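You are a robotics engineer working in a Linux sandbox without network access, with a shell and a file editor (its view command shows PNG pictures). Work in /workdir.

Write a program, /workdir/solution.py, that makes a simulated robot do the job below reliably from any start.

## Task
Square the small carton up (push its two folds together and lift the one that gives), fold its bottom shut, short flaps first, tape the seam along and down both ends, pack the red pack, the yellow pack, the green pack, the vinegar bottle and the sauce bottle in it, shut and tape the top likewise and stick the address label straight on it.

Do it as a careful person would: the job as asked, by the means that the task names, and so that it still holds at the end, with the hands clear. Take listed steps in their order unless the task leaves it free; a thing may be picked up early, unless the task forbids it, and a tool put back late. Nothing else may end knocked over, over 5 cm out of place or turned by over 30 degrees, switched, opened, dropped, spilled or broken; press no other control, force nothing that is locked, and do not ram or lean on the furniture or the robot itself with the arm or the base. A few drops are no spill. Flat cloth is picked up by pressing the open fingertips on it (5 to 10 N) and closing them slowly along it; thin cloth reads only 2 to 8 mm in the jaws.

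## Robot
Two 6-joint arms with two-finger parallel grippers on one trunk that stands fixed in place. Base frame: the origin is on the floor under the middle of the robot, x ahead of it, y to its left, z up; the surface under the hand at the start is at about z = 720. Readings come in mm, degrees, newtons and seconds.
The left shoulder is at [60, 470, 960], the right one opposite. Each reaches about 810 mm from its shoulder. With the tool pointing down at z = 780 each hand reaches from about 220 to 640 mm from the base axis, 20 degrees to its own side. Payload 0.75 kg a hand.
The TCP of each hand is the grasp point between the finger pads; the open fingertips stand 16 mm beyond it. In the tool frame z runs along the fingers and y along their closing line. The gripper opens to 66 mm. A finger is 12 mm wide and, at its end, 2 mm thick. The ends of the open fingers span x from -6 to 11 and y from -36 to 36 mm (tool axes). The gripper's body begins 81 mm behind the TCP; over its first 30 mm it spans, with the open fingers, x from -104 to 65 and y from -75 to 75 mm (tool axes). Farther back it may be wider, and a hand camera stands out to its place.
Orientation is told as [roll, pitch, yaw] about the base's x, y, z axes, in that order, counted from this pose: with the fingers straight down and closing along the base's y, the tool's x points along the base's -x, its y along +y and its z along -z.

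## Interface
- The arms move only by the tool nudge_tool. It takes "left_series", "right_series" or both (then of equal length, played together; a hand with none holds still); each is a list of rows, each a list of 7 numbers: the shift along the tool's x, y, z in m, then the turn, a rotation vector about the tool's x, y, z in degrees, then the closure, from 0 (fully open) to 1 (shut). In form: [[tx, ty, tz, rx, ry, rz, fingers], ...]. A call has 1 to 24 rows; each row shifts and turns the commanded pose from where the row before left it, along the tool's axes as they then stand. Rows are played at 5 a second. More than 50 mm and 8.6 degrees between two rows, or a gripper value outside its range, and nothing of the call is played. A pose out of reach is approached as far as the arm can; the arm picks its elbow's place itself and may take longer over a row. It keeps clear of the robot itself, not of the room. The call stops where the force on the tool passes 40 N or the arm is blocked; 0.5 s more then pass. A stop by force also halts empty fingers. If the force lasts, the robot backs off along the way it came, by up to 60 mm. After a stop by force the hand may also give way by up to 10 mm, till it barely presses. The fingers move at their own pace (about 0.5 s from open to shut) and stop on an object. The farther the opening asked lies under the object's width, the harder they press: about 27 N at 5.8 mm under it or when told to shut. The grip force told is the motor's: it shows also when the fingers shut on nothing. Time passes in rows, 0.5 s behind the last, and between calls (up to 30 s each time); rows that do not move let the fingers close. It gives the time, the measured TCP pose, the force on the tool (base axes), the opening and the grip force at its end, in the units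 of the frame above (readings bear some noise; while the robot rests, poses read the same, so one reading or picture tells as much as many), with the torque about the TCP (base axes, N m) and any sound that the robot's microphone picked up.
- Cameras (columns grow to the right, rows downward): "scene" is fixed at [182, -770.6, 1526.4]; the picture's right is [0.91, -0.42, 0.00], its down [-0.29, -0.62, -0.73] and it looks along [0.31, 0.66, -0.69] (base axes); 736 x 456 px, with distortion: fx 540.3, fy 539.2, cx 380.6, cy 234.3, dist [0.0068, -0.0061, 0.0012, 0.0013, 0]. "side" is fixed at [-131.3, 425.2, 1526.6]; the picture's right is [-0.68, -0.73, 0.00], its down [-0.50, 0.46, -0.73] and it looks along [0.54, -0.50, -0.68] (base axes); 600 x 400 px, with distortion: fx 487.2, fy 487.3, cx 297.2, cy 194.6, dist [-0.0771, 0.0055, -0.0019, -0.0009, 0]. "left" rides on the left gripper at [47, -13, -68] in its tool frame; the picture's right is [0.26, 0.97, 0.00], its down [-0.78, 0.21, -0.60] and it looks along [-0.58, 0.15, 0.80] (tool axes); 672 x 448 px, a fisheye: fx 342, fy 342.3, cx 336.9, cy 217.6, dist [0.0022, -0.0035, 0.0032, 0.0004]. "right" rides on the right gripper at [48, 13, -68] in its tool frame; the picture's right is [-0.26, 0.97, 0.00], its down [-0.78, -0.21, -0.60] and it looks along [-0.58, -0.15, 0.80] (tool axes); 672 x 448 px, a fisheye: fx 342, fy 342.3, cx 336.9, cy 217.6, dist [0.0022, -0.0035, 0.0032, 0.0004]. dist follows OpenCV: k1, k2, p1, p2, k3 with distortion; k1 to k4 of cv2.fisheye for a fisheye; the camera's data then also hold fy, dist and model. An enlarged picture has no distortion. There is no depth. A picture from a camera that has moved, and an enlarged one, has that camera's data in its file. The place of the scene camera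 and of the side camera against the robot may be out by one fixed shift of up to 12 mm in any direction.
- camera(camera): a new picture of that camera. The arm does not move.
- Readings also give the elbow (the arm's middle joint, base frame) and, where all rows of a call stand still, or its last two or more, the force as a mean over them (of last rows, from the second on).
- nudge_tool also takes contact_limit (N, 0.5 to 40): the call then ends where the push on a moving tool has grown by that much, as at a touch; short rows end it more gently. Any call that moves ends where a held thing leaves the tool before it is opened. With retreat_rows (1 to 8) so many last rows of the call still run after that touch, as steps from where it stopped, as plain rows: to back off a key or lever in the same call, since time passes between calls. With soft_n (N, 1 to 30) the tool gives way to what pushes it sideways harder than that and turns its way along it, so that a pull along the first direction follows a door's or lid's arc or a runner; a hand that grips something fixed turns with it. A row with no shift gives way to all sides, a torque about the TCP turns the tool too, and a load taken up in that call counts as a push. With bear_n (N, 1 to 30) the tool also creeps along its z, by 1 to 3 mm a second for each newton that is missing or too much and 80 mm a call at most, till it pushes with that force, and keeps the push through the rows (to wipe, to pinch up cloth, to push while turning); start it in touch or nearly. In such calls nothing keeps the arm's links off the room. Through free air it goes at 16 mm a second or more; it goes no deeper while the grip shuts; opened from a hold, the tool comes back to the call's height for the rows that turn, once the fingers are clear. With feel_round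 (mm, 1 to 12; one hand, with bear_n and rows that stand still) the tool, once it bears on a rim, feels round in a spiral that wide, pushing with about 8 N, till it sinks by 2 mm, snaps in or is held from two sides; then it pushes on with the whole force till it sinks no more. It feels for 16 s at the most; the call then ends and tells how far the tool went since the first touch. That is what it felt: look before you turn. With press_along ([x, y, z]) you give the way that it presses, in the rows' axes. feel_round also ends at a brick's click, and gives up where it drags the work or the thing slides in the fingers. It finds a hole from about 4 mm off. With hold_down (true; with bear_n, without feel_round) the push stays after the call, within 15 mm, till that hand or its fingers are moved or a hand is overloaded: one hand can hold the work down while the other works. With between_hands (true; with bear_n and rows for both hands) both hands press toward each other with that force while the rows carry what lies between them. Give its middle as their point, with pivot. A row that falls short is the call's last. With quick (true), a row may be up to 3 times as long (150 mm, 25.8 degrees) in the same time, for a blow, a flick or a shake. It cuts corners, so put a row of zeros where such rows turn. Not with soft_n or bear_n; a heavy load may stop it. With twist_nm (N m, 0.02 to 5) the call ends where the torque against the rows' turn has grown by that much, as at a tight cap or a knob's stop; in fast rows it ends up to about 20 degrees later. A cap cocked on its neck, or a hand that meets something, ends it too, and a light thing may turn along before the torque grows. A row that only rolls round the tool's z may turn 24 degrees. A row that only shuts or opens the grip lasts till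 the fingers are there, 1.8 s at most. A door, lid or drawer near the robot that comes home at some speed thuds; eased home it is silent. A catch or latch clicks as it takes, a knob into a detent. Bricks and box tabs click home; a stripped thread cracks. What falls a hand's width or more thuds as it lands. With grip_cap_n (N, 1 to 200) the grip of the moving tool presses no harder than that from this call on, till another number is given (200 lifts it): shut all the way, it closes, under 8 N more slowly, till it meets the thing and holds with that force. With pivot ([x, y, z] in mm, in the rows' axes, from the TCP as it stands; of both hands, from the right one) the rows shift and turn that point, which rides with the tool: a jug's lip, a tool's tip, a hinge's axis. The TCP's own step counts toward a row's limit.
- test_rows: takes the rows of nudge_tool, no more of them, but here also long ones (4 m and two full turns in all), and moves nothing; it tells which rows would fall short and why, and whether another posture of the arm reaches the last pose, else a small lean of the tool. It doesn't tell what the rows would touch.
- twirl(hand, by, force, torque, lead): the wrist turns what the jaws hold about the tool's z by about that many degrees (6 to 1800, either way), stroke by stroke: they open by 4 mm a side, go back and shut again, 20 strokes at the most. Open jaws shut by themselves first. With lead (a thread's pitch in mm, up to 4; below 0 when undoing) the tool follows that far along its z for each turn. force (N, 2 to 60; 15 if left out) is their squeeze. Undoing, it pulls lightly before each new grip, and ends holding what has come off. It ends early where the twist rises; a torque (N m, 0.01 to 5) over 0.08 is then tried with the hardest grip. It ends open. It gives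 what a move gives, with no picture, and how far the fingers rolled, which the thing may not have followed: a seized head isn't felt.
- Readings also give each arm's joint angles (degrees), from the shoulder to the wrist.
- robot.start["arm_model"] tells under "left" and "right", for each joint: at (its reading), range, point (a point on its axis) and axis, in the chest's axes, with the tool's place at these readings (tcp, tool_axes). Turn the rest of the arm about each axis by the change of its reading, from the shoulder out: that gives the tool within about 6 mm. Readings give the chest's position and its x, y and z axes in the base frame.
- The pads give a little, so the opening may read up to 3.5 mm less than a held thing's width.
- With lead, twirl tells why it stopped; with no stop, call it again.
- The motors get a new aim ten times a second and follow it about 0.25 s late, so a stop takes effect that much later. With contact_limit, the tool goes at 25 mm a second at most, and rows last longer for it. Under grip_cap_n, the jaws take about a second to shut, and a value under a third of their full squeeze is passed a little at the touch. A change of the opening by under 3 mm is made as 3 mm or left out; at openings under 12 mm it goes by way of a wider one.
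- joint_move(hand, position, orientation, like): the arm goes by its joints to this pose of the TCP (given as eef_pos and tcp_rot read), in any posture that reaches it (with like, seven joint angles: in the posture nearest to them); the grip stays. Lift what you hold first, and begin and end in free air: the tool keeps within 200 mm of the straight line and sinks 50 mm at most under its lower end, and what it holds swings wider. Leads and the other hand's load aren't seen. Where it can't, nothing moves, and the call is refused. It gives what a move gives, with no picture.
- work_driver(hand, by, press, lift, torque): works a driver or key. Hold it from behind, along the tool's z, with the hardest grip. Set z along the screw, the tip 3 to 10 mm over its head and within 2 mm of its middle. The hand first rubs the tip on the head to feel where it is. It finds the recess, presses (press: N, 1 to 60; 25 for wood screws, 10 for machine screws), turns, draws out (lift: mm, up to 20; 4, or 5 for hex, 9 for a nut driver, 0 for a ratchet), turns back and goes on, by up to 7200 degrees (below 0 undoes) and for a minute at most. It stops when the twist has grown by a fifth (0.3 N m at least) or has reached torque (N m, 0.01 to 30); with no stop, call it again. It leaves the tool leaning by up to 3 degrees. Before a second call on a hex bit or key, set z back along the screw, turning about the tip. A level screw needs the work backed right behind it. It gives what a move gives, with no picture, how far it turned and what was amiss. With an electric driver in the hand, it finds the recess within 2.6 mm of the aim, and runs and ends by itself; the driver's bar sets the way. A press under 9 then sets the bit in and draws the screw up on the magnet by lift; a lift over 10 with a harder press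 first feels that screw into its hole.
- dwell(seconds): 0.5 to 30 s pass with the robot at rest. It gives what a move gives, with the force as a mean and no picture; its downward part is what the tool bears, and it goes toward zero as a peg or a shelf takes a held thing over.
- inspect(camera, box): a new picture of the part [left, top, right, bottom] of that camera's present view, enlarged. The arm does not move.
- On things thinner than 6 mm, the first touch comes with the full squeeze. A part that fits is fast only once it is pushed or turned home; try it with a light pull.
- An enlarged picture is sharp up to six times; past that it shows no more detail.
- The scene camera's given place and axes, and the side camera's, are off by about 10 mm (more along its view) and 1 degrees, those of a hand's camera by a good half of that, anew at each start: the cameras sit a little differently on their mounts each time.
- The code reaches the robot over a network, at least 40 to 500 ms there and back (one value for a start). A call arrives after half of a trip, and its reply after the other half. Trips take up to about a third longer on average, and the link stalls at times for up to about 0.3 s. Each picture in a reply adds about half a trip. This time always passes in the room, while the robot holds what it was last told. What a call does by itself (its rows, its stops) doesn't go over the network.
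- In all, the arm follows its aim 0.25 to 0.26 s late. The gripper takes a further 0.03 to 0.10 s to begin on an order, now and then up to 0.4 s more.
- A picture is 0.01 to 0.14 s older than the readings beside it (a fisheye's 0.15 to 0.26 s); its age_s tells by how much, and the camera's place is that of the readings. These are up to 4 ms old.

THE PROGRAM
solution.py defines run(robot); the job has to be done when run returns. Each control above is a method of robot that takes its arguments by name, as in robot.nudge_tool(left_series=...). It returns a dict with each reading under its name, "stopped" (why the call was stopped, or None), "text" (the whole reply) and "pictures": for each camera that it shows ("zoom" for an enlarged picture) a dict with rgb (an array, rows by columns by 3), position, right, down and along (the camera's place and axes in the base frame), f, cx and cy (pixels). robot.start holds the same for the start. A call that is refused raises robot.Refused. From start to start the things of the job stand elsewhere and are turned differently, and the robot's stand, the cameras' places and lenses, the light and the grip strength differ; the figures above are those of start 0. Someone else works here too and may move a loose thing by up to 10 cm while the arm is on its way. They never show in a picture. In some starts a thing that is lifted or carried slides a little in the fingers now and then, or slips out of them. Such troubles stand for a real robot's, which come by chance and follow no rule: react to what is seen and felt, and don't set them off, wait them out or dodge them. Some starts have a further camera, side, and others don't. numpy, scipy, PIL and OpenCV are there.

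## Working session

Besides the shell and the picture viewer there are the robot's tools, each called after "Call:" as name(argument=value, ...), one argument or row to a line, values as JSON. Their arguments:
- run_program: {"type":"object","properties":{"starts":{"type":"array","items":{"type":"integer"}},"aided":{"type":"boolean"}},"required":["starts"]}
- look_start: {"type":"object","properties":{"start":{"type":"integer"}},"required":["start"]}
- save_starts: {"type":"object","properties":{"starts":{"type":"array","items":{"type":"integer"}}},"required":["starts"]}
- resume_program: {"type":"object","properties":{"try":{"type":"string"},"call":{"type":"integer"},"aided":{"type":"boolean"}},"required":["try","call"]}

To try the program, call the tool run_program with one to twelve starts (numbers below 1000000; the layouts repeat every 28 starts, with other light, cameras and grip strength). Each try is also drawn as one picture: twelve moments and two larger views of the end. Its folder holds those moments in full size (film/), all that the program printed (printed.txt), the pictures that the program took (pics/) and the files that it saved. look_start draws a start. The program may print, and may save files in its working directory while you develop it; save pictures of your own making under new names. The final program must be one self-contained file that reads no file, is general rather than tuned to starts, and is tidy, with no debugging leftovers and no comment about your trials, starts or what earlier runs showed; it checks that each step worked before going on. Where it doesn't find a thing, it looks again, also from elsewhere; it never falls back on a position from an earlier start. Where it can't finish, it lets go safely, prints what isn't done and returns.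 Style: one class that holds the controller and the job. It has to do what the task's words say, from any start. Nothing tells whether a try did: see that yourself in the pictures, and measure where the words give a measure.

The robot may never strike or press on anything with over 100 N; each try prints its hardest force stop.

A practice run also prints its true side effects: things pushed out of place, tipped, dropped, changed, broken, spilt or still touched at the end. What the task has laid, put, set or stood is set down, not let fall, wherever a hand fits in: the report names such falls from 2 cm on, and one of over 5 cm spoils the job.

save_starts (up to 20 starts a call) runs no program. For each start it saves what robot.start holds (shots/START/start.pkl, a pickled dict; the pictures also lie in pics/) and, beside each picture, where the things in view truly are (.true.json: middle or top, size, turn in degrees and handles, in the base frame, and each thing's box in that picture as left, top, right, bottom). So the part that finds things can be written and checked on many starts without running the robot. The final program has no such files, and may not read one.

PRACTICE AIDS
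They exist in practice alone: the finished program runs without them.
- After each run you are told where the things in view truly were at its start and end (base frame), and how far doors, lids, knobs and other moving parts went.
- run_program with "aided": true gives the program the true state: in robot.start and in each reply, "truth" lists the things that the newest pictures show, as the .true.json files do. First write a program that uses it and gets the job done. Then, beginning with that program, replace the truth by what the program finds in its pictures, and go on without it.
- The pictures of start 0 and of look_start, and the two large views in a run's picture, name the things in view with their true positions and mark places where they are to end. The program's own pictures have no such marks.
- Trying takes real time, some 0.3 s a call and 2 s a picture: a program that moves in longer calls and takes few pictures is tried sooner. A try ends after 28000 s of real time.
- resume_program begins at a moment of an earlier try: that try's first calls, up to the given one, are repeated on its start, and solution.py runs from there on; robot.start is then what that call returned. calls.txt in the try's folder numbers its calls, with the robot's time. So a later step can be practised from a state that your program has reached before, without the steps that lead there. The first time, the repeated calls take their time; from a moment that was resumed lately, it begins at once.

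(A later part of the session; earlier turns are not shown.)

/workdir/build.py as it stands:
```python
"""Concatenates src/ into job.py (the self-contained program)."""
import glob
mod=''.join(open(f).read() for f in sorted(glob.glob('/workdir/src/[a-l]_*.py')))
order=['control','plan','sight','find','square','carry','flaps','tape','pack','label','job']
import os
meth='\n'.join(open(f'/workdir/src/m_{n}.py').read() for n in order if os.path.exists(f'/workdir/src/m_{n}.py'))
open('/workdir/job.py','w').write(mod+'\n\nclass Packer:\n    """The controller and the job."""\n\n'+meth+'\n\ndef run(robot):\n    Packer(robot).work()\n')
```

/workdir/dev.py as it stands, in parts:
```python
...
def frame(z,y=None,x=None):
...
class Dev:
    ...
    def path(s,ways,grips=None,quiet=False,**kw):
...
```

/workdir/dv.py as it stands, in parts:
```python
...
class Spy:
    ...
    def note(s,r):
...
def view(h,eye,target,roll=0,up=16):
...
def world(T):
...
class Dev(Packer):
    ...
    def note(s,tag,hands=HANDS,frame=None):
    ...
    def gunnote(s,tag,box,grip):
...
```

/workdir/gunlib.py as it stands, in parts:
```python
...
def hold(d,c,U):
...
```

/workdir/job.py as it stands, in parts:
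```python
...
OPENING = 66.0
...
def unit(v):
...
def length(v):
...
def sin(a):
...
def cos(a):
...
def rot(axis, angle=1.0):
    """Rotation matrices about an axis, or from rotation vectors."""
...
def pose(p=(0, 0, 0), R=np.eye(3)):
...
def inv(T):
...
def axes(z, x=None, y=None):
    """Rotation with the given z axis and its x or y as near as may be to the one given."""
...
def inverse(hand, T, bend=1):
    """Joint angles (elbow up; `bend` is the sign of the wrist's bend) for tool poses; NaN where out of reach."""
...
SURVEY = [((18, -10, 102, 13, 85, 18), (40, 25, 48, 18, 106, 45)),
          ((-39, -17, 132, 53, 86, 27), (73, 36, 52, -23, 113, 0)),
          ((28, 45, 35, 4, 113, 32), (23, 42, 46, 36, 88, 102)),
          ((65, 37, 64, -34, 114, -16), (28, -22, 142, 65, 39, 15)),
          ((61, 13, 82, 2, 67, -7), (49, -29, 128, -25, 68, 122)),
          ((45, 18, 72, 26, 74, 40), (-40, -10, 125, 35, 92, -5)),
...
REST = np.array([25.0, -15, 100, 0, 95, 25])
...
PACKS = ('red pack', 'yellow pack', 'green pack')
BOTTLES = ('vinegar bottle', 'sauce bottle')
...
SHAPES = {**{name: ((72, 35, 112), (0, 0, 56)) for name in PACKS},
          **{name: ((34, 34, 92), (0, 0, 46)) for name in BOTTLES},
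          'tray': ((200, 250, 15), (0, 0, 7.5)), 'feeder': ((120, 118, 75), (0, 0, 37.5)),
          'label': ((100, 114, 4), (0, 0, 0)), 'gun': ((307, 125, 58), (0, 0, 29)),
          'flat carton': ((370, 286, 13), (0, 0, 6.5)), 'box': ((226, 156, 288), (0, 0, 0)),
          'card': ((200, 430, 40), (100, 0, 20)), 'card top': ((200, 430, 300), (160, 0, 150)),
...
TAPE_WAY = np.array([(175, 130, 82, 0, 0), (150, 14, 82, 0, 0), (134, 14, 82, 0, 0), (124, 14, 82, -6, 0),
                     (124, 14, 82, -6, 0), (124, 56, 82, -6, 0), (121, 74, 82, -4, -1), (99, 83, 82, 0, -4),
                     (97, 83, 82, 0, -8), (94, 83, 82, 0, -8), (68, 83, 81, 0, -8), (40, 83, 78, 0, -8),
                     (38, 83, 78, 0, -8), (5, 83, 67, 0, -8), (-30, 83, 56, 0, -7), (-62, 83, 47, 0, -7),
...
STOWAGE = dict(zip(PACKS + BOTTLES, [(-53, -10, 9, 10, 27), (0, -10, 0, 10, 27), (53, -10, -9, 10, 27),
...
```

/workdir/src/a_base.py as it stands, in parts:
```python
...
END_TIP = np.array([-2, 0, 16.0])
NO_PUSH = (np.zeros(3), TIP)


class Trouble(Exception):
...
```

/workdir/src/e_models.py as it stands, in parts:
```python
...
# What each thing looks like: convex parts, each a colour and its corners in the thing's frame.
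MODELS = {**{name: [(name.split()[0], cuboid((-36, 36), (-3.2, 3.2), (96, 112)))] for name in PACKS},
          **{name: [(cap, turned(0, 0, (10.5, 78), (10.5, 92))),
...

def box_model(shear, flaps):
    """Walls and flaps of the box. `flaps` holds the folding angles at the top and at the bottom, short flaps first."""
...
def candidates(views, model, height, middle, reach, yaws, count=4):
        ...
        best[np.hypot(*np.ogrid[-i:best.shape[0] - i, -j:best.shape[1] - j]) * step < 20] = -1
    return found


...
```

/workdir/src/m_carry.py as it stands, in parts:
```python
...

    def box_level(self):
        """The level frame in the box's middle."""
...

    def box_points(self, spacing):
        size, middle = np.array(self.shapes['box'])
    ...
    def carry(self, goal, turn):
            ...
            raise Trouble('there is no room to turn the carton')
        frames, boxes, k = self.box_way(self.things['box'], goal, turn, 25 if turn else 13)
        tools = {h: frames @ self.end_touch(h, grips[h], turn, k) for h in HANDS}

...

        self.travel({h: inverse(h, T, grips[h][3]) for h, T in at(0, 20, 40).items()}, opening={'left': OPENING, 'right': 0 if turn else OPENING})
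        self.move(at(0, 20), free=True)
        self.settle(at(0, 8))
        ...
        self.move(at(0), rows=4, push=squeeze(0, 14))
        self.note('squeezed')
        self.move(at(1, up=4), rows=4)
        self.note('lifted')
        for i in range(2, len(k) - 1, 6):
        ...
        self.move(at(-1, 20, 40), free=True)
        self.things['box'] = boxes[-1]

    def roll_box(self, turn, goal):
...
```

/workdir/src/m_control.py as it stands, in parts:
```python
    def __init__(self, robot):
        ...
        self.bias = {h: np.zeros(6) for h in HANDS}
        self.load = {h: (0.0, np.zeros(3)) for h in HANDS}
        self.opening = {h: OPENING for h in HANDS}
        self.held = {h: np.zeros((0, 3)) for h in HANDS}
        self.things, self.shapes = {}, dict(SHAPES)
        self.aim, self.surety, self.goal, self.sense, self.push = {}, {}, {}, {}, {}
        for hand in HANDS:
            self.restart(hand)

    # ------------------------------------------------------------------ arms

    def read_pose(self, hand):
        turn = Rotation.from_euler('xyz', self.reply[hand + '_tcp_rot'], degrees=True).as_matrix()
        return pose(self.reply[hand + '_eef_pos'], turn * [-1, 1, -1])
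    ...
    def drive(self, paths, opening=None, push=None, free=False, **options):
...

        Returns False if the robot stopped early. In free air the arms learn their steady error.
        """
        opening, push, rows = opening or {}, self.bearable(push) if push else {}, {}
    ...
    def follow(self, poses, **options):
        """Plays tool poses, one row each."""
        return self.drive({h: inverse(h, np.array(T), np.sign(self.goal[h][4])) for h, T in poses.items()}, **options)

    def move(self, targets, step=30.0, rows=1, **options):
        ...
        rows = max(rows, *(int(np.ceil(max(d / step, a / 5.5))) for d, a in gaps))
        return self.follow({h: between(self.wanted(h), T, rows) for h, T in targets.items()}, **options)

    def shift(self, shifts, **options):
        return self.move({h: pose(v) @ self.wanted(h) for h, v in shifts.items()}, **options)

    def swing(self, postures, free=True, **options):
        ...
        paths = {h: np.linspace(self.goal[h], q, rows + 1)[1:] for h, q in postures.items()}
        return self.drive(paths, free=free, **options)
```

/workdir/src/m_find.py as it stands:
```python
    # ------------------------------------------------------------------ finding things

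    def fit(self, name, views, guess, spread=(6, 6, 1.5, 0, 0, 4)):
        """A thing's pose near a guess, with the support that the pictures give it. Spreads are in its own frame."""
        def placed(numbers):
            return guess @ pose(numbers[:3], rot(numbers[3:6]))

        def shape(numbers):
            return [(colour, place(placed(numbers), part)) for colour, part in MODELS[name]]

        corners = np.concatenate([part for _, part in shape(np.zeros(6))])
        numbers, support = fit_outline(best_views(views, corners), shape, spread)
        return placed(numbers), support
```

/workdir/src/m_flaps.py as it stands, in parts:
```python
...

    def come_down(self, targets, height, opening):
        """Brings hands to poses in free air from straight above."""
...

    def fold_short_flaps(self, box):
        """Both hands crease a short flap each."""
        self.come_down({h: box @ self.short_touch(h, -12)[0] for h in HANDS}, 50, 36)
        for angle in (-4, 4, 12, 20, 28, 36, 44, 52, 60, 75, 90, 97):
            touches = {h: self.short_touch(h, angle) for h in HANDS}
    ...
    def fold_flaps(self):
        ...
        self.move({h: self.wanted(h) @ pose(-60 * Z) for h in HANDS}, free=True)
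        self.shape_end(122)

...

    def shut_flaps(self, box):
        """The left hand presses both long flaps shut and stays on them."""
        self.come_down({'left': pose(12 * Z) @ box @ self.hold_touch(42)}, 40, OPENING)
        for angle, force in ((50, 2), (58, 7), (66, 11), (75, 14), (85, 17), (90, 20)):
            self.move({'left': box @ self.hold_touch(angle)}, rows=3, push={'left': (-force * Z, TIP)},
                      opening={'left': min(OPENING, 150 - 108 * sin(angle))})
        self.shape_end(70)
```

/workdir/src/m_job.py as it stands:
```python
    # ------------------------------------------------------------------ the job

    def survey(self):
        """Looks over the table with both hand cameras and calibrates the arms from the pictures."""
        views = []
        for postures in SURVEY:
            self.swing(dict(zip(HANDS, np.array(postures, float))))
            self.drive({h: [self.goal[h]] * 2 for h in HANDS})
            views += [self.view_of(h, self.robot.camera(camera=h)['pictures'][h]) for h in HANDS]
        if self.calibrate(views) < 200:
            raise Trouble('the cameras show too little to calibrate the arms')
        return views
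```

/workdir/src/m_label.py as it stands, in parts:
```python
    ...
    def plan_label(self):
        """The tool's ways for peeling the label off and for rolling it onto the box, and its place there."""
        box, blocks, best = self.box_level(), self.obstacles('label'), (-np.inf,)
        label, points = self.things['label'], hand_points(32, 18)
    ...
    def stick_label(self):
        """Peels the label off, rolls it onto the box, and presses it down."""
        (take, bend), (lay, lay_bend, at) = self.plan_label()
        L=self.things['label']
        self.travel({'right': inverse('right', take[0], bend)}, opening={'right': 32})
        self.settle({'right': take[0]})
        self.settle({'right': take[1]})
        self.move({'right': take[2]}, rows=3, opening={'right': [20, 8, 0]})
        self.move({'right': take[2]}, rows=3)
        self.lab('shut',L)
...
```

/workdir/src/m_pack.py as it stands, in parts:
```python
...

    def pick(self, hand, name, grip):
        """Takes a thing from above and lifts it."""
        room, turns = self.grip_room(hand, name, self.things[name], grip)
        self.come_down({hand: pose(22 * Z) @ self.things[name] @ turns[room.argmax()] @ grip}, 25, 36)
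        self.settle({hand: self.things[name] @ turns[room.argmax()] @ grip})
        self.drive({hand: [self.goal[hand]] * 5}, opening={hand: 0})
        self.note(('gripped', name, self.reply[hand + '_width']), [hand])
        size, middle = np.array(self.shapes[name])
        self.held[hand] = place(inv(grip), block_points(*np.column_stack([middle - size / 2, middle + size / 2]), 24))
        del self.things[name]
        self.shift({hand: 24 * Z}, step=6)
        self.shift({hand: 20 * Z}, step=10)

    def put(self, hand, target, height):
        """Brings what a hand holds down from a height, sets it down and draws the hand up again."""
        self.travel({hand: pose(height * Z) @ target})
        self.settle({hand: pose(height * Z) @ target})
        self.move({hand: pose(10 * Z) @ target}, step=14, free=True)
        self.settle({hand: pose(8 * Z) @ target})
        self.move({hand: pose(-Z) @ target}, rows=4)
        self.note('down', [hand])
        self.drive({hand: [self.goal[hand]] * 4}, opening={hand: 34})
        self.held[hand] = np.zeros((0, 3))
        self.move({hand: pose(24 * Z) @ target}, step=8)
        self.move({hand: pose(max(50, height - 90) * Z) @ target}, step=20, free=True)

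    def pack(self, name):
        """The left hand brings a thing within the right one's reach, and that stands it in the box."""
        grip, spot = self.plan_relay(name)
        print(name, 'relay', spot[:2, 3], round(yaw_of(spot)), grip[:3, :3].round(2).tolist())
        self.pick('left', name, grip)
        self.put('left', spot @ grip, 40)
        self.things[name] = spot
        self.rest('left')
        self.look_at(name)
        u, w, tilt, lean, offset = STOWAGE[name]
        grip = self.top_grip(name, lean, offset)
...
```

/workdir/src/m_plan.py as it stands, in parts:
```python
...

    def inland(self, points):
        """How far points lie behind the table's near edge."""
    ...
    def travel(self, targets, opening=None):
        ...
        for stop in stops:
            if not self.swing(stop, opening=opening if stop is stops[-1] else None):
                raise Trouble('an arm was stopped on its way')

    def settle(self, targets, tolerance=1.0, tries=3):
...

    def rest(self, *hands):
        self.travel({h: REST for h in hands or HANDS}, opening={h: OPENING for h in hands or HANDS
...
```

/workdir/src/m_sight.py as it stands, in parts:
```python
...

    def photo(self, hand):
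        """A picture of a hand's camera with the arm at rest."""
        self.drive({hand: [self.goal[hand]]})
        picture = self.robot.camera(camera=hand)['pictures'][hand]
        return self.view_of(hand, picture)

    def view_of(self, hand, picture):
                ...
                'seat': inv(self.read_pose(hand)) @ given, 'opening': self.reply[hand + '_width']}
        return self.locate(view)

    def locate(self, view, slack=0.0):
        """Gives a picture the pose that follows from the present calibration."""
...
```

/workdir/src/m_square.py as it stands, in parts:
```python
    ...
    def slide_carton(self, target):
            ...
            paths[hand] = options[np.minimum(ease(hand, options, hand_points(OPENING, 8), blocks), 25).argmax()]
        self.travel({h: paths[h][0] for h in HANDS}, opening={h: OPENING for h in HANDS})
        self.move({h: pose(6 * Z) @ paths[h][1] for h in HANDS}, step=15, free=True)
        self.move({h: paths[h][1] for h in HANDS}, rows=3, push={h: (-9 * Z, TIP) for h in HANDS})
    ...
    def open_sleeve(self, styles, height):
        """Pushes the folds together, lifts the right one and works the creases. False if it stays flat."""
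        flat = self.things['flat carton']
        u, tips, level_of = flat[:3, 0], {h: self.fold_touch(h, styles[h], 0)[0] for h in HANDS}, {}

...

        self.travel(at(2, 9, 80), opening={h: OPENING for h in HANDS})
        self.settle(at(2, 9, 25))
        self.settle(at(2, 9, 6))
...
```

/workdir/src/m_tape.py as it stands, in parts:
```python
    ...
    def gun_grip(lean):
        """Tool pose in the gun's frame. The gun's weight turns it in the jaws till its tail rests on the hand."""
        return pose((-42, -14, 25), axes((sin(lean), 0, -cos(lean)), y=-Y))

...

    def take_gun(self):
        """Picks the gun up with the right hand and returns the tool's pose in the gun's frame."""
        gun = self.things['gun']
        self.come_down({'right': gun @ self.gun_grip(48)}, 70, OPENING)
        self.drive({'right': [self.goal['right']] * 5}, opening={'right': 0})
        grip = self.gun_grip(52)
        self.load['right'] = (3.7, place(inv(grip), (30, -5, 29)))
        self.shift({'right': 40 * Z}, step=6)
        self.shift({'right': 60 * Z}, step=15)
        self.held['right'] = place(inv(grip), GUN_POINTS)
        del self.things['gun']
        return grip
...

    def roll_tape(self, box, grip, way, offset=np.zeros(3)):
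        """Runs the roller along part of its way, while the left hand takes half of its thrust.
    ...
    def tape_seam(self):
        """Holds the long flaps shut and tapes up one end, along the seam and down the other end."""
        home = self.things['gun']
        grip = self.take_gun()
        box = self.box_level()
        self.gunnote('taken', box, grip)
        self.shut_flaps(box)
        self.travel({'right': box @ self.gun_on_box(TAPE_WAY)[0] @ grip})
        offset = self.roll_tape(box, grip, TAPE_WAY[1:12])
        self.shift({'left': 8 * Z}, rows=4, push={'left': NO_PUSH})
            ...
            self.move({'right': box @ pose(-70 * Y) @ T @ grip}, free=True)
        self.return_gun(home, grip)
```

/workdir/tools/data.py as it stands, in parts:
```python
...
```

```bash
cd /workdir; python3 - <<'E'
s=open('src/e_models.py').read()
a=s.index("MODELS = {"); b=s.index("def box_model")
s=s[:a]+'''MODELS = {**{name: [(name.split()[0], cuboid((-35.2, 35.2), (-2.8, 2.8), (93, 112)))] for name in PACKS},
          **{name: [(cap, turned(0, 0, (10.3, 78), (10.3, 92))),
                    (name.split()[0], turned(0, 0, (15.6, 48), (15.6, 59), (10, 74)))]
             for name, cap in zip(BOTTLES, ('white', 'red'))},
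          'tray': [('grey', cuboid((-100, 100), (-125, 125), (9, 14)))],
          'card': [('grey', cuboid((0, 70), (-215, 215), (0, 2)))],
          'flat carton': [('card', cuboid((-183, 183), (-143.5, 143.5), (6, 12)))],
          'label': [('white', cuboid((-38.2, 38.2), (-57.2, 57.2), (-0.3, 0.3))),
                    ('dark', cuboid((-58.7, 58.7), (-23, 83), (-73.5, -2)))],
          'gun': [('red', cuboid((-148, -21), (-27.2, -6.8), (15, 42.5))),
                  ('red', turned(40, 8, (35.8, 51), (35.8, 53))), ('tape', turned(40, 8, (54.4, 4.5), (54.4, 51)))]}


'''+s[b:]
open('src/e_models.py','w').write(s)
s=open('src/m_sight.py').read()
s=s.replace('''    def photo(self, hand):
        """A picture of a hand's camera with the arm at rest."""
        self.drive({hand: [self.goal[hand]]})
        picture = self.robot.camera(camera=hand)['pictures'][hand]
        return self.view_of(hand, picture)
''','''    def photos(self, *hands):
        """Pictures of the hands' cameras, with the arms at rest."""
        self.drive({h: [self.goal[h]] for h in hands})
        return [self.view_of(h, self.robot.camera(camera=h)['pictures'][h]) for h in hands]
''').replace('''        return self.locate(view)

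    def locate''','''        self.seat[hand] = view['seat']
        view['image'] = past_fingers(self.locate(view))
        return view

    def locate''')
s+='''
    def viewpoint(self, hand, target, distance, bearing, height):
        """A posture from which a hand's camera sees a point past the fingers, from near the bearing and height asked."""
        tries = np.array(list(itertools.product((0, -20, 20, -40, 40, -70, 70), (0, 15, -12, 30), (1, 0.85, 1.2),
                                                range(-120, 121, 30))))
        turn, rise, far, roll = tries.T
        up = np.minimum(height + rise, 88)
        back = np.column_stack([cos(bearing + turn) * cos(up), sin(bearing + turn) * cos(up), sin(up)])
        camera = axes(-back, y=np.cross(Z, -back) * [-1, -1, 1] + 1e-6) @ rot(Z, 90 + roll) @ rot(X, -14)
        q = inverse(hand, pose(target + distance * far[:, None] * back, camera) @ inv(self.mount[hand] @ self.seat[hand]))
        cost = np.abs(turn) / 2 + np.abs(rise) / 1.5 + 40 * np.abs(far - 1) + length(q - REST) / 12
        order = np.flatnonzero(joint_room(q[:, None]) > 8)
        order = order[np.argsort(cost[order])][:60]
        room = self.clearance({hand: q[order]}, self.obstacles()) if len(order) else np.zeros(1)
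        if room.max() < 20:
            return None
        return q[order[np.argmax(room >= min(room.max(), 45))]]

    def look(self, target, distance, bearings, height):
        """Pictures of a point; `bearings` tells for each hand from which side."""
        postures = {h: q for h, bearing in bearings.items()
                    for q in [self.viewpoint(h, target, distance, bearing, height)] if q is not None}
        if len(postures) > 1 and apart(*postures.values()) < 30:
            return [view for h in postures for view in self.look(target, distance, {h: bearings[h]}, height)]
        if not postures:
            return []
        self.travel(postures, opening={h: OPENING for h in postures if not len(self.held[h])})
        return self.photos(*postures)
'''
open('src/m_sight.py','w').write(s)
s=open('src/m_control.py').read()
s=s.replace("self.aim, self.surety, self.goal, self.sense, self.push = {}, {}, {}, {}, {}","self.seat, self.aim, self.surety, self.goal, self.sense, self.push = {}, {}, {}, {}, {}, {}")
open('src/m_control.py','w').write(s)
E
python3 build.py; python3 - <<'E'
import sys; sys.path.insert(0,'/workdir/tools')
from data import *
z,m,V,T=pickle.load(open('runs/065_start3/survey.pkl','rb'))
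for v in V[:4]: print(v['hand'],v['seat'].round(2)[:3].tolist(),(v['pose'][:3,:3]).round(2).T.tolist())
back=unit([0,1,1.])
for roll in (0,):
    c=axes(-back,y=np.cross(Z,-back)*[-1,-1,1]+1e-6)@rot(Z,90+roll)@rot(X,-14); print(c.T.round(2).tolist())
E
```

```text
left [[0.25, -0.78, -0.58, 47.2], [0.97, 0.2, 0.15, -11.92], [-0.0, -0.6, 0.8, -68.71]] [[-0.2, 0.97, -0.16], [0.78, 0.25, 0.57], [0.59, -0.01, -0.81]]
right [[-0.26, -0.78, -0.58, 47.24], [0.97, -0.21, -0.15, 12.92], [-0.0, -0.6, 0.8, -69.61]] [[0.31, 0.94, 0.16], [0.85, -0.35, 0.39], [0.42, 0.01, -0.91]]
left [[0.25, -0.78, -0.58, 47.4], [0.97, 0.2, 0.15, -12.99], [-0.0, -0.6, 0.8, -68.63]] [[-0.95, -0.13, -0.27], [-0.07, 0.97, -0.23], [0.29, -0.2, -0.94]]
right [[-0.26, -0.77, -0.58, 47.53], [0.97, -0.21, -0.15, 11.23], [0.0, -0.6, 0.8, -68.68]] [[-0.7, 0.51, -0.5], [0.37, 0.86, 0.35], [0.61, 0.06, -0.79]]
[[-1.0, -0.0, 0.0], [-0.0, 0.86, -0.52], [-0.0, -0.52, -0.86]]
```

```bash
cd /workdir; cp -r src /tmp/src_before_vision; python3 - <<'E'
def sub(f,a,b,n=1):
    s=open(f).read(); assert s.count(a)>=1,(f,a); open(f,'w').write(s.replace(a,b) if n==0 else s.replace(a,b,n))
sub('src/m_sight.py',"axes(-back, y=np.cross(Z, -back) * [-1, -1, 1] + 1e-6) @ rot(Z, 90 + roll)","axes(-back, y=X) @ rot(Z, roll)")
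# drive raises on stops
sub('src/m_control.py','''        Returns False if the robot stopped early. In free air the arms learn their steady error.
''','''        In free air the arms learn their steady error.
''')
sub('src/m_control.py','''                    self.restart(hand)
                return False
        for hand in paths if free else ():
            self.learn(hand)
        return True
''','''                    self.restart(hand)
                raise Trouble(f"a move ended early ({self.reply['stopped'] or 'out of reach'})")
        for hand in paths if free else ():
            self.learn(hand)
''')
for k in ("self.drive({h: inverse(","self.follow({h: between(","self.move({h: pose(v)","self.drive(paths, free"): sub('src/m_control.py','return '+k,k)
sub('src/m_control.py',"        self.things, self.shapes = {}, dict(SHAPES)\n","        self.things, self.shapes, self.taken = {}, dict(SHAPES), {}\n        self.shear, self.flaps, self.rolls = 0.0, np.zeros((2, 4)), [0]\n")
sub('src/m_plan.py','''            if not self.swing(stop, opening=opening if stop is stops[-1] else None):
                raise Trouble('an arm was stopped on its way')
''','''            self.swing(stop, opening=opening if stop is stops[-1] else None)
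''')
sub('src/m_plan.py','''    def rest(self, *hands):''','''    def hover(self, name, targets, opening):
        """Brings hands to poses, given in a thing's level frame, and makes sure from there where the thing is."""
        self.travel({h: self.frame(name) @ T for h, T in targets.items()}, opening=dict.fromkeys(targets, opening))
        self.settle({h: self.frame(name) @ T for h, T in targets.items()}, tolerance=2)
        self.confirm(name, *targets)
        return self.frame(name)

    def come_down(self, targets, height, opening):
        """Brings hands to poses in free air from straight above."""
        above = {h: pose(height * Z) @ T for h, T in targets.items()}
        self.travel(above, opening=dict.fromkeys(targets, opening))
        self.settle(above, tolerance=2)
        self.settle(targets, tolerance=2)

    def rest(self, *hands):''')
sub('src/m_plan.py','''    def inland(self''','''    def frame(self, name):
        """A thing's level frame."""
        return level(*self.things[name][:3, 3], yaw_of(self.things[name]))

    def inland(self''')
s=open('src/m_flaps.py').read(); a=s.index('    def come_down'); b=s.index('    def fold_short_flaps'); open('src/m_flaps.py','w').write(s[:a]+s[b:])
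s=open('src/m_carry.py').read(); a=s.index('    def box_level'); b=s.index('    def box_points')
open('src/m_carry.py','w').write(s[:a]+'''    def upper_end(self):
        """Which end of the standing box is up: 0 for its top, 1 for its bottom."""
        return int(self.things['box'][2, 2] < 0)

    def note_flaps(self, short, long):
        """Notes the angles at which the upper flaps now stand, and the room that the box then takes."""
        self.flaps[self.upper_end()] = short, short, long, long
        top, bottom = np.interp(self.flaps[:, 2:].min(1), [20, 50, 85], [144, 122, 70])
        self.shapes['box'] = ((226, 156, top + bottom), (0, 0, (top - bottom) / 2))

'''+s[b:])
for f in ('flaps','tape','pack','label'):
    s=open(f'src/m_{f}.py').read(); open(f'src/m_{f}.py','w').write(s.replace('self.box_level()',"self.frame('box')"))
sub('src/m_flaps.py','self.shape_end(122)',"self.note_flaps(87, 52)\n        self.look_for('box', *HANDS)\n        if self.flaps[self.upper_end()].min() < 35:\n            raise Trouble('a flap has sprung back')")
sub('src/m_flaps.py','self.shape_end(70)','self.note_flaps(90, 90)')
sub('src/m_flaps.py','''        self.come_down({h: box @ self.short_touch(h, -12)[0] for h in HANDS}, 50, 36)
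''','''        self.settle({h: box @ self.short_touch(h, -12)[0] for h in HANDS}, tolerance=2)
''')
sub('src/m_flaps.py','''        box = self.frame('box')
        self.fold_short_flaps(box)''','''        self.bring_to_station()
        box = self.hover('box', {h: pose(50 * Z) @ self.short_touch(h, -12)[0] for h in HANDS}, 36)
        self.fold_short_flaps(box)''')

open('src/m_find.py','w').write('''    # ------------------------------------------------------------------ finding things

    def model(self, name, changes=np.zeros(9)):
        if name != 'box':
            return MODELS[name]
        return box_model(self.shear + changes[0], self.flaps + changes[1:].reshape(2, 4))

    def fit(self, name, views, guess, slack, spread=None):
        """A thing's pose near a guess, the changes to its shape, and the support that the pictures give them.

        The thing may shift and turn on the table by about `slack`, or else by `spread` along and about its own axes.
        """
        def placed(numbers):
            return guess @ pose(numbers[:3], rot(numbers[3:6]))

        def shape(numbers):
            return [(colour, place(placed(numbers), part)) for colour, part in self.model(name, numbers[6:])]

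        up, loose = np.abs(guess[2, :3]).round(), np.zeros(9)
        if spread is None:
            spread = np.r_[slack * (1 - up) + 2 * up, slack / 2 * up * (name not in BOTTLES)]
        if name == 'box':
            loose = np.r_[5 * (self.flaps.max() < 30), np.interp(self.flaps.ravel(), [20, 50, 80, 89], [2, 8, 4, 0])]
        corners = np.concatenate([part for _, part in shape(np.zeros(15))])
        numbers, support = fit_outline(best_views(views, corners), shape, np.r_[spread, loose])
        return placed(numbers), numbers[6:], support

    def adopt(self, name, T, changes, support):
        """Believes a fit if the pictures support it well enough."""
        if support < LEAST_SUPPORT[name]:
            return False
        self.things[name] = T
        if name == 'box':
            self.shear, self.flaps = self.shear + changes[0], self.flaps + changes[1:].reshape(2, 4)
        if name in ATTACHED:
            self.things[ATTACHED[name][0]] = T @ pose(ATTACHED[name][1])
        return True

    def find(self, name, views, middle, reach):
        """Searches pictures for a thing within a reach (x, y) of a place."""
        if name == 'box':
            return self.find_box(views, reach)
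        height = self.things[name][2, 3] if name in self.things else TABLE + STANDS_AT.get(name, 0)
        guesses = candidates(views, MODELS[name], height, middle, reach, YAWS[name])
        return self.adopt(name, *max((self.fit(name, views, T, 5) for T in guesses), key=lambda fit: fit[2]))

    def find_box(self, views, reach):
        """Searches for the box, lying or standing in any of the ways that it may now."""
        box, fits = self.things['box'], []
        for roll in self.rolls:
            turned_box = self.box_way(box, (*box[:2, 3], yaw_of(box)), roll, 2)[1][-1]
            R = rot(Z, -yaw_of(box)) @ turned_box[:3, :3]
            bulk = [('card', self.box_points(999) @ R.T * [1, 1, 0.3])]
            guesses = candidates(views, bulk, turned_box[2, 3], box[:2, 3], reach, yaw_of(box) + np.arange(-40, 41, 4), 3)
            fits += [self.fit('box', views, T, 9) for T in [turned_box, *(guesses @ pose(R=R))]]
        return self.adopt('box', *max(fits, key=lambda fit: fit[2]))

    def look_for(self, name, *hands, near=None):
        """Looks for a thing where it was last seen, from one side after another. Returns the pictures that show it."""
        size, middle = self.shapes[name]
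        target, views = place(self.things[name], middle) if near is None else near, []
        for turn, height, far in ((0, 50, 1), (50, 65, 1.1), (-40, 60, 1.25), (20, 78, 1.4)):
            views += self.look(target, far * (190 + 0.6 * max(size)), {h: SIDE[h] * (92 + turn) for h in hands}, height)
            if len(views) > 1 and self.find(name, views[-3:], target[:2], (130 * far, 130 * far)):
                return views[-3:]
        raise Trouble(f'the {name} is not to be seen')

    def confirm(self, name, *hands):
        """Corrects a thing's place from where the hands are."""
        if not self.adopt(name, *self.fit(name, self.photos(*hands), self.things[name], 5)):
            raise Trouble(f'the {name} is not where it was')

    def find_table_edge(self, views):
        """The line where the grey floor ends and the coloured table begins."""
        x, y = np.arange(80, 520, 2.0), np.arange(-550, 300, 10.0)
        rgb = seen_at(views, np.stack(np.meshgrid(x, y, [TABLE], indexing='ij'), axis=-1)[:, :, 0])
        rise = ndimage.gaussian_filter1d(vote(np.tanh((rgb[..., 0] - 1.3 * rgb[..., 2]) / 15)), 4, axis=0, order=1)
        yaws = np.arange(-15, 15.1, 0.5)
        scores = np.array([ndimage.map_coordinates(rise, np.broadcast_arrays(
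            (x[:, None] - x[0] - tan(yaw) * y) / 2, np.arange(len(y))), order=1).mean(1) for yaw in yaws])
        k, i = np.unravel_index(scores.argmax(), scores.shape)
        self.things['far side'] = level(x[i], 0, TABLE, yaws[k])

    def find_all(self, views):
        self.find_table_edge(views)
        regions = {'flat carton': ((430, -100), (200, 300)), 'tray': ((450, 250), (220, 280)),
                   'label': ((480, -350), (220, 280)), 'gun': ((500, -450), (220, 280)),
                   'card': (place(self.things['far side'], (400, -270, 0))[:2], (90, 250))}
        for name in (*regions, *PACKS, *BOTTLES):
            middle, reach = regions[name] if name in regions else (self.things['tray'][:2, 3], (160, 160))
            if not self.find(name, views, middle, reach) and name != 'card':
                self.look_for(name, 'left' if middle[1] > 0 else 'right', near=np.r_[middle, TABLE + 50])
''')
s=open('src/e_models.py').read(); a=s.index('\n\ndef box_model')
open('src/e_models.py','w').write(s[:a]+'''# The height of each thing's frame over the table, the turns at which it is sought, the support that its outline needs,
# and what goes with it.
STANDS_AT = {**dict.fromkeys(PACKS + BOTTLES, 6), 'label': 75}
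YAWS = {**dict.fromkeys(PACKS + ('tray',), np.arange(0, 180, 5)), **dict.fromkeys(BOTTLES, [0]),
        **dict.fromkeys(('gun', 'label'), np.arange(-180, 180, 5)),
        'flat carton': np.arange(-140, -39, 3), 'card': np.arange(-24, 31, 3)}
LEAST_SUPPORT = {**dict.fromkeys(PACKS, 0.22), **dict.fromkeys(BOTTLES, 0.17), 'tray': 0.25, 'card': 0.12,
                 'flat carton': 0.28, 'label': 0.28, 'gun': 0.22, 'box': 0.15}
ATTACHED = {'label': ('feeder', (0, 28, -75)), 'card': ('card top', (0, 0, 0))}
'''+s[a:])
sub('src/e_models.py',"    return found\n","    return np.array(found)\n")

# ---- squaring
sub('src/m_square.py','''        self.travel({h: paths[h][0] for h in HANDS}, opening={h: OPENING for h in HANDS})
''','''        self.hover('flat carton', {h: inv(flat) @ paths[h][0] for h in HANDS}, OPENING)
        if gap(flat, self.things['flat carton'])[0] > 8:
            return
''')
sub('src/m_square.py','''        flat = self.things['flat carton']
        u, tips''','''        above = {h: self.fold_touch(h, styles[h], 2, 9, 80)[1] for h in HANDS}
        flat = self.hover('flat carton', above, OPENING)
        u, tips''')
sub('src/m_square.py','''        self.travel(at(2, 9, 80), opening={h: OPENING for h in HANDS})
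''','')
open('src/m_square.py','a').write('''
    def square_up(self):
        for height in (0, 1.5, -1, 3):
            for _ in range(4):
                _, place_for_it, styles = self.plan_squaring()
                if np.allclose(place_for_it, self.things['flat carton']):
                    break
                self.slide_carton(place_for_it)
                self.look_for('flat carton', *HANDS)
            else:
                raise Trouble('the flat carton does not slide')
            if self.open_sleeve(styles, height):
                self.look_for('box', *HANDS)
                return
            self.look_for('flat carton', *HANDS)
        raise Trouble('the carton stays flat')
''')

# ---- carrying
sub('src/m_carry.py','''        frames, boxes, k = self.box_way(self.things['box'], goal, turn, 25 if turn else 13)
''','''        openings = {'left': OPENING, 'right': 0 if turn else OPENING}
        self.travel({h: inverse(h, self.frame('box') @ pose((-20 * SIDE[h], 0, 40))
                                @ self.end_touch(h, grips[h], turn, np.zeros(())), grips[h][3]) for h in HANDS}, openings)
        self.confirm('box', *HANDS)
        frames, boxes, k = self.box_way(self.things['box'], goal, turn, 25 if turn else 13)
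''')
sub('src/m_carry.py','''        self.travel({h: inverse(h, T, grips[h][3]) for h, T in at(0, 20, 40).items()}, opening={'left': OPENING, 'right': 0 if turn else OPENING})
''','')
sub('src/m_carry.py','''        self.note('squeezed')
''','''        self.note('squeezed')
        self.rolls = sorted({0, turn})
''')
sub('src/m_carry.py','''        self.things['box'] = boxes[-1]
''','''        self.things['box'], self.rolls = boxes[-1], sorted({0, -turn})
        self.look_for('box', *HANDS)
        self.rolls = [0]
        if gap(self.things['box'], boxes[-1])[1] > 45:
            raise Trouble('the carton slipped')
''')
open('src/m_carry.py','a').write('''
    def station_room(self, frames):
        """How well the hands, the gun and the box itself fit in if the box is worked on in these level frames."""
        frames, blocks = frames[:, None], self.obstacles('box')
        feet = place(frames[:, 0], block_points((-113, 113), (-78, 78), (0, 0), 26))
        feet[..., 2] = TABLE + 12
        guns, hand = self.gun_on_box(TAPE_WAY), hand_points(OPENING, 18)
        stowing = [pose((u, w, z), rot(Y, tilt) @ rot(Z, -90)) @ self.top_grip(name, lean, offset)
                   for name, (u, w, tilt, lean, offset) in STOWAGE.items() for z in (-64, 158)]
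        holds = [pose(50 * Z) @ self.hold_touch(42), self.hold_touch(90), self.side_hold(), pose(40 * Z) @ self.side_hold()]
        ways = [(h, stroke) for h in HANDS for stroke in self.flap_strokes(h)] + [('left', holds)]
        ways += [('right', spaced(guns @ self.gun_grip(52), 2))]
        ways += [('right', stowing[k:k + 2]) for k in range(0, 10, 2) if frames[0, 0, 2, 3] < TABLE + 100]
        rooms = [ease(h, frames @ np.array(way), hand, self.obstacles('box', 'gun') if len(way) > 9 else blocks)
                 for h, way in ways]
        return np.min(rooms + [distance(feet, self.obstacles('box', 'table')) + 4, self.inland(frames[:, 0, :3, 3]) - 72,
                               distance(place(frames @ guns, GUN_POINTS), self.obstacles('box', 'gun', 'table')).min(1)],
                      axis=0)

    def stations(self, height):
        """Places (x, y, yaw) to work on a box whose middle is at a height, best first, and the room at each."""
        places = np.array(list(itertools.product(range(310, 421, 12), range(-180, -49, 13), (-46, -42, -38, -34))), float)
        rooms = self.station_room(pose(places * [1, 1, 0] + height * Z, rot(Z, places[:, 2])))
        order = np.argsort(-rooms)
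        return places[order], rooms[order]

    def bring_to_station(self):
        """Shifts the standing box if it stands where the hands do not fit in."""
        for _ in range(2):
            here = self.station_room(self.frame('box')[None])[0]
            places, rooms = self.stations(self.things['box'][2, 3]) if here < 6 else (None, [0])
            print('station room',round(here),round(rooms[0]))
            if here > rooms[0] - 6:
                return
            self.roll_box(0, places[0])

    def stand_box(self, up):
        """Stands the box at the work place with its top up (1) or down (-1)."""
        top = (inv(self.frame('box')) @ self.things['box'])[:3, 2]
        turn = 90 * round(wrap(90 * up - atan(top[2], top[1])) / 90)
        size, middle = self.shapes['box']
        places, rooms = self.stations(TABLE + size[2] / 2 - up * middle[2])
        print('station',places[0],round(rooms[0]))
        if turn:
            self.roll_box(turn, places[0])
''')

# ---- tape
s=open('src/m_tape.py').read(); a=s.index('    def take_gun'); b=s.index('    def roll_tape')
open('src/m_tape.py','w').write(s[:a]+'''    def take_gun(self):
        """Picks the gun up with the right hand."""
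        gun = self.hover('gun', {'right': pose(70 * Z) @ self.gun_grip(48)}, OPENING)
        self.settle({'right': gun @ self.gun_grip(48)})
        self.seize('right', 'gun', self.gun_grip(52), GUN_POINTS, (16, 28))
        self.load['right'] = (3.7, place(inv(self.gun_grip(52)), (30, -5, 29)))
        self.shift({'right': 40 * Z}, step=6)
        self.shift({'right': 60 * Z}, step=15)
        self.measure_grip('right', (4, 1.5, 4, 1, 4, 0.7))

'''+s[b:])
sub('src/m_tape.py','(-42, -14, 25)','(-42, -17, 25)')
sub('src/m_tape.py','''        home = self.things['gun']
        grip = self.take_gun()
        box = self.frame('box')
        self.gunnote('taken', box, grip)
        self.shut_flaps(box)
        self.travel({'right': box @ self.gun_on_box(TAPE_WAY)[0] @ grip})
''','''        self.bring_to_station()
        self.take_gun()
        box = self.shut_flaps()
        self.travel({'right': box @ self.gun_on_box(TAPE_WAY)[0] @ self.taken['right'][2]})
        grip = self.measure_grip('right', (3, 1, 3, 0.5, 3, 0.5))
''')
sub('src/m_tape.py','''        self.return_gun(home, grip)
''','''        self.put_back('right')
        if not self.is_taped(self.look_for('box', *HANDS)):
            raise Trouble('the tape does not lie along the seam and down both ends')

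    def is_taped(self, views):
        box, shares = self.frame('box'), []
        for way, normal in ((((-100, 0, 70), (100, 0, 70)), Z), (((-112, 0, 62), (-112, 0, 38)), -X),
                            (((112, 0, 62), (112, 0, 38)), X)):
            points = place(box, along([way], 4)[0])
            facing = [view for view in views if unit(view['pose'][:3, 3] - points[0]) @ box[:3, :3] @ normal > 0.15]
            shares += [np.mean(vote(likeness(seen_at(facing, points), 'tape')) > 0.2)] if facing else []
        print('taped',shares)
        return min(shares) > 0.7
''')
sub('src/m_flaps.py','''    def shut_flaps(self, box):
        """The left hand presses both long flaps shut and stays on them."""
        self.come_down({'left': pose(12 * Z) @ box @ self.hold_touch(42)}, 40, OPENING)
''','''    def shut_flaps(self):
        """The left hand presses both long flaps shut and stays on them. Returns the box's level frame."""
        box = self.hover('box', {'left': pose(52 * Z) @ self.hold_touch(42)}, OPENING)
        self.settle({'left': pose(12 * Z) @ box @ self.hold_touch(42)}, tolerance=2)
''')
sub('src/m_flaps.py','self.note_flaps(90, 90)','self.note_flaps(90, 90)\n        return box')

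# ---- holding things
s=open('src/m_pack.py').read(); a=s.index('    def pick(')
open('src/m_pack.py','w').write(s[:a]+'''    def pick(self, hand, name, grip):
        """Takes a thing from above and lifts it."""
        room, turns = self.grip_room(hand, name, self.things[name], grip)
        self.things[name] = self.things[name] @ turns[room.argmax()]
        thing = self.hover(name, {hand: pose(47 * Z) @ grip}, 36)
        self.settle({hand: pose(22 * Z) @ thing @ grip}, tolerance=2)
        self.settle({hand: thing @ grip})
        size, middle = np.array(self.shapes[name])
        self.seize(hand, name, grip, block_points(*np.column_stack([middle - size / 2, middle + size / 2]), 24),
                   (1.5, 9) if name in PACKS else (16, 24))
        self.shift({hand: 24 * Z}, step=6)
        self.shift({hand: 20 * Z}, step=10)

    def pack(self, name):
        """The left hand brings a thing within the right one's reach, and that stands it in the box."""
        u, w, tilt, lean, offset = STOWAGE[name]
        taking = self.top_grip(name, lean, offset)
        if self.grip_room('right', name, self.things[name], taking)[0].max() < 6:
            grip, spot = self.plan_relay(name)
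            print(name, 'relay', spot[:2, 3], round(yaw_of(spot)))
            self.pick('left', name, grip)
            self.put('left', spot, 40)
            self.rest('left')
        self.pick('right', name, taking)
        self.look_at_box('left')
        self.put('right', self.frame('box') @ pose((u, w, -64 + abs(tilt) / 3), rot(Y, tilt) @ rot(Z, -90)), 222)
        self.packed_check(name)
        del self.things[name]
        self.rest('right')

    def look_at_box(self, hand):
        views = self.look(self.things['box'][:3, 3] + 40 * Z, 340, {hand: 92 * SIDE[hand]}, 55)
        if not self.adopt('box', *self.fit('box', views, self.things['box'], 5)):
            self.look_for('box', hand)
        self.rest(hand)
''')
open('src/m_hold.py','w').write('''    # ------------------------------------------------------------------ holding things

    def seize(self, hand, name, grip, points, widths):
        """Shuts a hand on a thing. `grip` is the tool's pose in its frame; the jaws have to stop within `widths`."""
        self.drive({hand: [self.goal[hand]] * 5}, opening={hand: 0})
        self.note(('gripped', name, self.reply[hand + '_width']), [hand])
        if not widths[0] <= self.reply[hand + '_width'] <= widths[1]:
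            self.drive({hand: [self.goal[hand]] * 4}, opening={hand: 36})
            raise Trouble(f'the {name} is not in the jaws')
        self.taken[hand], self.held[hand] = (name, self.things.pop(name), grip), place(inv(grip), points)

    def measure_grip(self, hand, spread):
        """Sees how a thing now sits in the jaws, and returns the tool's pose in its frame."""
        name, home, grip = self.taken[hand]
        view, = self.photos(hand)
        T, _, support = self.fit(name, [view], view['tool'] @ inv(grip), 0, spread)
        print('   grip',name,'%.2f'%support,(grip@inv(view['tool'])@T)[:3,3],rotvec((grip@inv(view['tool'])@T)[:3,:3]))
        if support > LEAST_SUPPORT[name]:
            self.taken[hand] = (name, home, inv(T) @ view['tool'])
        return self.taken[hand][2]

    def put(self, hand, spot, height):
        """Brings what a hand holds down to a spot from a height, sets it down and draws the hand up again."""
        name, _, grip = self.taken[hand]
        self.travel({hand: pose(height * Z) @ spot @ grip})
        self.settle({hand: pose(height * Z) @ spot @ grip})
        self.inhand(hand)
        target = spot @ grip
        self.move({hand: pose(10 * Z) @ target}, step=14, free=True)
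        self.settle({hand: pose(8 * Z) @ target})
        self.move({hand: pose(-Z) @ target}, rows=4)
        self.note('down', [hand])
        if self.load[hand][0]:
            self.load[hand] = NO_LOAD
            self.move({hand: target}, rows=2)
        self.drive({hand: [self.goal[hand]] * 4}, opening={hand: OPENING if name == 'gun' else 34})
        self.forget(hand, spot)
        self.move({hand: pose(24 * Z) @ target}, step=8)
        self.move({hand: pose(max(60, height - 90) * Z) @ target}, step=20, free=True)

    def forget(self, hand, spot):
        """Notes that what a hand held is now at a spot."""
        self.things[self.taken.pop(hand)[0]] = spot
        self.load[hand], self.held[hand] = NO_LOAD, np.zeros((0, 3))

    def put_back(self, hand):
        self.put(hand, self.taken[hand][1], 60)

    def let_go(self):
        """Ends all pushing, draws the hands back and sets down what they hold."""
        steps = [lambda: self.move({h: self.tool(h) for h in HANDS}, rows=3, push=dict.fromkeys(HANDS, NO_PUSH))]
        steps += [lambda h=h: self.draw_back(h) for h in HANDS]
        steps += [lambda h=h: self.put_back(h) for h in self.taken] + [lambda h=h: self.rest(h) for h in HANDS]
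        for step in steps:
            try:
                step()
            except (Trouble, self.robot.Refused) as trouble:
                print('While letting go:', trouble)

    def draw_back(self, hand):
        """Takes a hand out of close quarters by the straight way that gives most room."""
        T, bend = self.wanted(hand), np.sign(self.goal[hand][4])
        ways = [inverse(hand, between(T, pose(far * unit(way)) @ T, 8), bend)
                for far in (70, 35) for way in (Z - T[:3, 2], Z, -T[:3, 2], Z + SIDE[hand] * Y, Z - X)]
        ways = [way for way in ways if joint_room(way) > -8]
        if ways:
            self.drive({hand: max(ways, key=lambda way: self.clearance({hand: way}, self.obstacles()).clip(max=25).sum())})
''')
sub('src/a_base.py',"NO_PUSH = (np.zeros(3), TIP)\n","NO_PUSH = (np.zeros(3), TIP)\nNO_LOAD = (0.0, np.zeros(3))\n")
sub('src/m_control.py',"self.load = {h: (0.0, np.zeros(3)) for h in HANDS}","self.load = dict.fromkeys(HANDS, NO_LOAD)")
sub('build.py',"'find','square'","'find','hold','square'")

sub('src/m_label.py','''        (take, bend), (lay, lay_bend, at) = self.plan_label()
''','''        self.look_for('label', 'right')
        (take, bend), (lay, lay_bend, at) = self.plan_label()
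''')
sub('src/m_label.py','''        self.settle({'right': take[0]})
''','''        self.settle({'right': take[0]})
        self.confirm('label', 'right')
        take = self.things['label'] @ inv(L) @ take
''')
open('src/m_job.py','w').write('''    # ------------------------------------------------------------------ the job

    def survey(self):
        """Looks over the table with both hand cameras, calibrates the arms from the pictures and finds the things."""
        views = []
        for postures in SURVEY:
            self.swing(dict(zip(HANDS, np.array(postures, float))))
            self.drive({h: [self.goal[h]] for h in HANDS})
            views += self.photos(*HANDS)
        if self.calibrate(views) < 200:
            raise Trouble('the cameras show too little to calibrate the arms')
        for view in views:
            view['image'] = past_fingers(view)
        self.find_all(views)

    def steps(self):
        """The parts of the job, and the things that each needs to look for anew if it has to be tried again."""
        return [('finding the things', self.survey, ()),
                ('squaring the carton up', self.square_up, ('flat carton', 'box')),
                ('standing it bottom up', lambda: self.stand_box(-1), ('box',)),
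                ('folding the bottom', self.fold_flaps, ('box',)),
                ('taping the bottom', self.tape_seam, ('box', 'gun')),
                ('turning the carton upright', lambda: self.stand_box(1), ('box',)),
                *((f'packing the {name}', lambda name=name: self.pack(name), ('box', name)) for name in STOWAGE),
                ('folding the top', self.fold_flaps, ('box',)),
                ('taping the top', self.tape_seam, ('box', 'gun')),
                ('sticking the label on', self.stick_label, ('box',)),
                ('drawing the hands clear', self.rest, ())]

    def attempt(self, title, step, needs):
        """Does a step; if it fails, lets go, looks again and tries anew. False if that is no use."""
        for again in range(4):
            try:
                for name in needs if again else ():
                    if name in self.things:
                        self.look_for(name, *LOOKERS.get(name, ['left']))
                step()
                return True
            except (Trouble, self.robot.Refused) as trouble:
                print(f'Trouble in {title}: {trouble}')
                self.let_go()
        return False

    def work(self):
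        steps = self.steps()
        while steps and self.attempt(*steps[0]):
            del steps[0]
        print('Not done: ' + ', '.join(title for title, _, _ in steps) if steps else 'The carton is packed and labelled.')
''')
sub('src/e_models.py',"ATTACHED = {","LOOKERS = {'flat carton': HANDS, 'box': HANDS, 'gun': ['right'], 'label': ['right']}\nATTACHED = {")
E
python3 build.py
cat > /tmp/v3.py <<'E'
import sys; sys.path.insert(0,'/workdir/tools')
from data import *
import mock
for f,z,m,V,T in surveys():
    if f in('064_start13','063_start13'): continue
    p=Packer(mock.Mock(0)); W=world(T); t0=time.time()
    for v in V: v['image']=past_fingers(v)
    S={}; ad=p.adopt
    def adopt(n,F,c,s): S[n]=s; return ad(n,F,c,s)
    p.adopt=adopt; p.look_for=lambda n,*a,**k:print('MISS',n)
    p.find_all(V); E=p.things['far side']
    print(f,'%.0fs'%(time.time()-t0),'edge',E[0,3],yaw_of(E).round(1),(inv(E)@W['gun'])[0,3].round(),'card',(inv(E)@p.things['card'])[:2,3],yaw_of(p.things['card']).round(),'%.2f'%S['card'])
    print('   ',*[f"{n[:4]} {S[n]:.2f} {(p.things[n]-W[n])[:3,3].round().astype(int)}" for n in S if n in p.things and n!='card'])
E
python3 /tmp/v3.py
```

```text
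cal/v0.pkl 16s edge 264.0 6.5 222.0 card [ 397.7 -388.2] 6.0 0.18
    flat 0.50 [ 2 -3 -2] tray 0.56 [ 3 -2  0] labe 0.44 [ 1 -2 -1] gun 0.40 [-3 -2 -1] red  0.51 [ 4 -3 -1] yell 0.32 [ 3 -2  0] gree 0.45 [ 3 -2 -1] vine 0.31 [ 4 -2 -1] sauc 0.28 [ 3 -3 -1]
cal/v1.pkl 17s edge 226.0 7.0 217.0 card [ 395.1 -287.3] 7.0 0.30
    flat 0.48 [ 2 -1  1] tray 0.47 [1 0 1] labe 0.52 [3 0 1] gun 0.34 [1 0 1] red  0.34 [ 0  0 -2] yell 0.27 [ 1  1 -2] gree 0.49 [ 1 -1 -2] vine 0.25 [ 1  0 -1] sauc 0.28 [ 1  0 -2]
cal/v7.pkl 15s edge 216.0 7.0 212.0 card [ 386.5 -299.7] 1.0 0.30
    flat 0.46 [-1  4  0] tray 0.48 [-4  6 -3] labe 0.42 [2 6 0] gun 0.35 [ 0  6 -1] red  0.50 [-5  5 -2] yell 0.26 [-5  5 -2] gree 0.34 [-5  6 -4] vine 0.25 [-4  5  1] sauc 0.27 [-5  6 -1]
063_start2 13s edge 266.0 6.0 210.0 card [ 401.4 -338.7] 4.0 0.23
    flat 0.45 [-2 -5 -1] tray 0.39 [ 4 -5  0] labe 0.53 [-6 -5  0] gun 0.37 [-11  -5   0] red  0.37 [ 4 -5 -4] yell 0.30 [ 3 -4 -2] gree 0.43 [ 1 -4 -3] vine 0.25 [ 4 -4 -3] sauc 0.32 [ 4 -3 -3]
064_start8 14s edge 156.0 7.0 203.0 card [ 389.  -433.8] 5.0 0.22
    flat 0.47 [-1  2 -3] tray 0.46 [-3  2  1] labe 0.52 [ 0  2 -2] gun 0.40 [-2  2 -3] red  0.36 [-4  2 -1] yell 0.32 [-3  2  0] gree 0.49 [-3  3 -1] vine 0.31 [-4  3  1] sauc 0.35 [-3  2  1]
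065_start13 14s edge 220.0 7.0 211.0 card [ 396.2 -271.8] 6.0 0.24
    flat 0.50 [-5 -1 -4] tray 0.33 [-12   3  -3] labe 0.50 [-2  1 -3] gun 0.38 [-4  1 -3] red  0.48 [-4  1 -3] yell 0.43 [-3  1 -2] gree 0.39 [-5  1  1] vine 0.33 [-5  1 -1] sauc 0.30 [-6  0  0]
065_start3 13s edge 218.0 6.5 223.0 card [ 393.9 -335.1] 6.0 0.27
    flat 0.43 [-2 -1 -3] tray 0.41 [ 0  0 -1] labe 0.51 [-3  0 -2] gun 0.36 [-6 -1 -3] red  0.53 [0 2 1] yell 0.47 [ 1  1 -1] gree 0.39 [ 0  0 -3] vine 0.26 [-1  2  2] sauc 0.31 [-1  0 -2]
```

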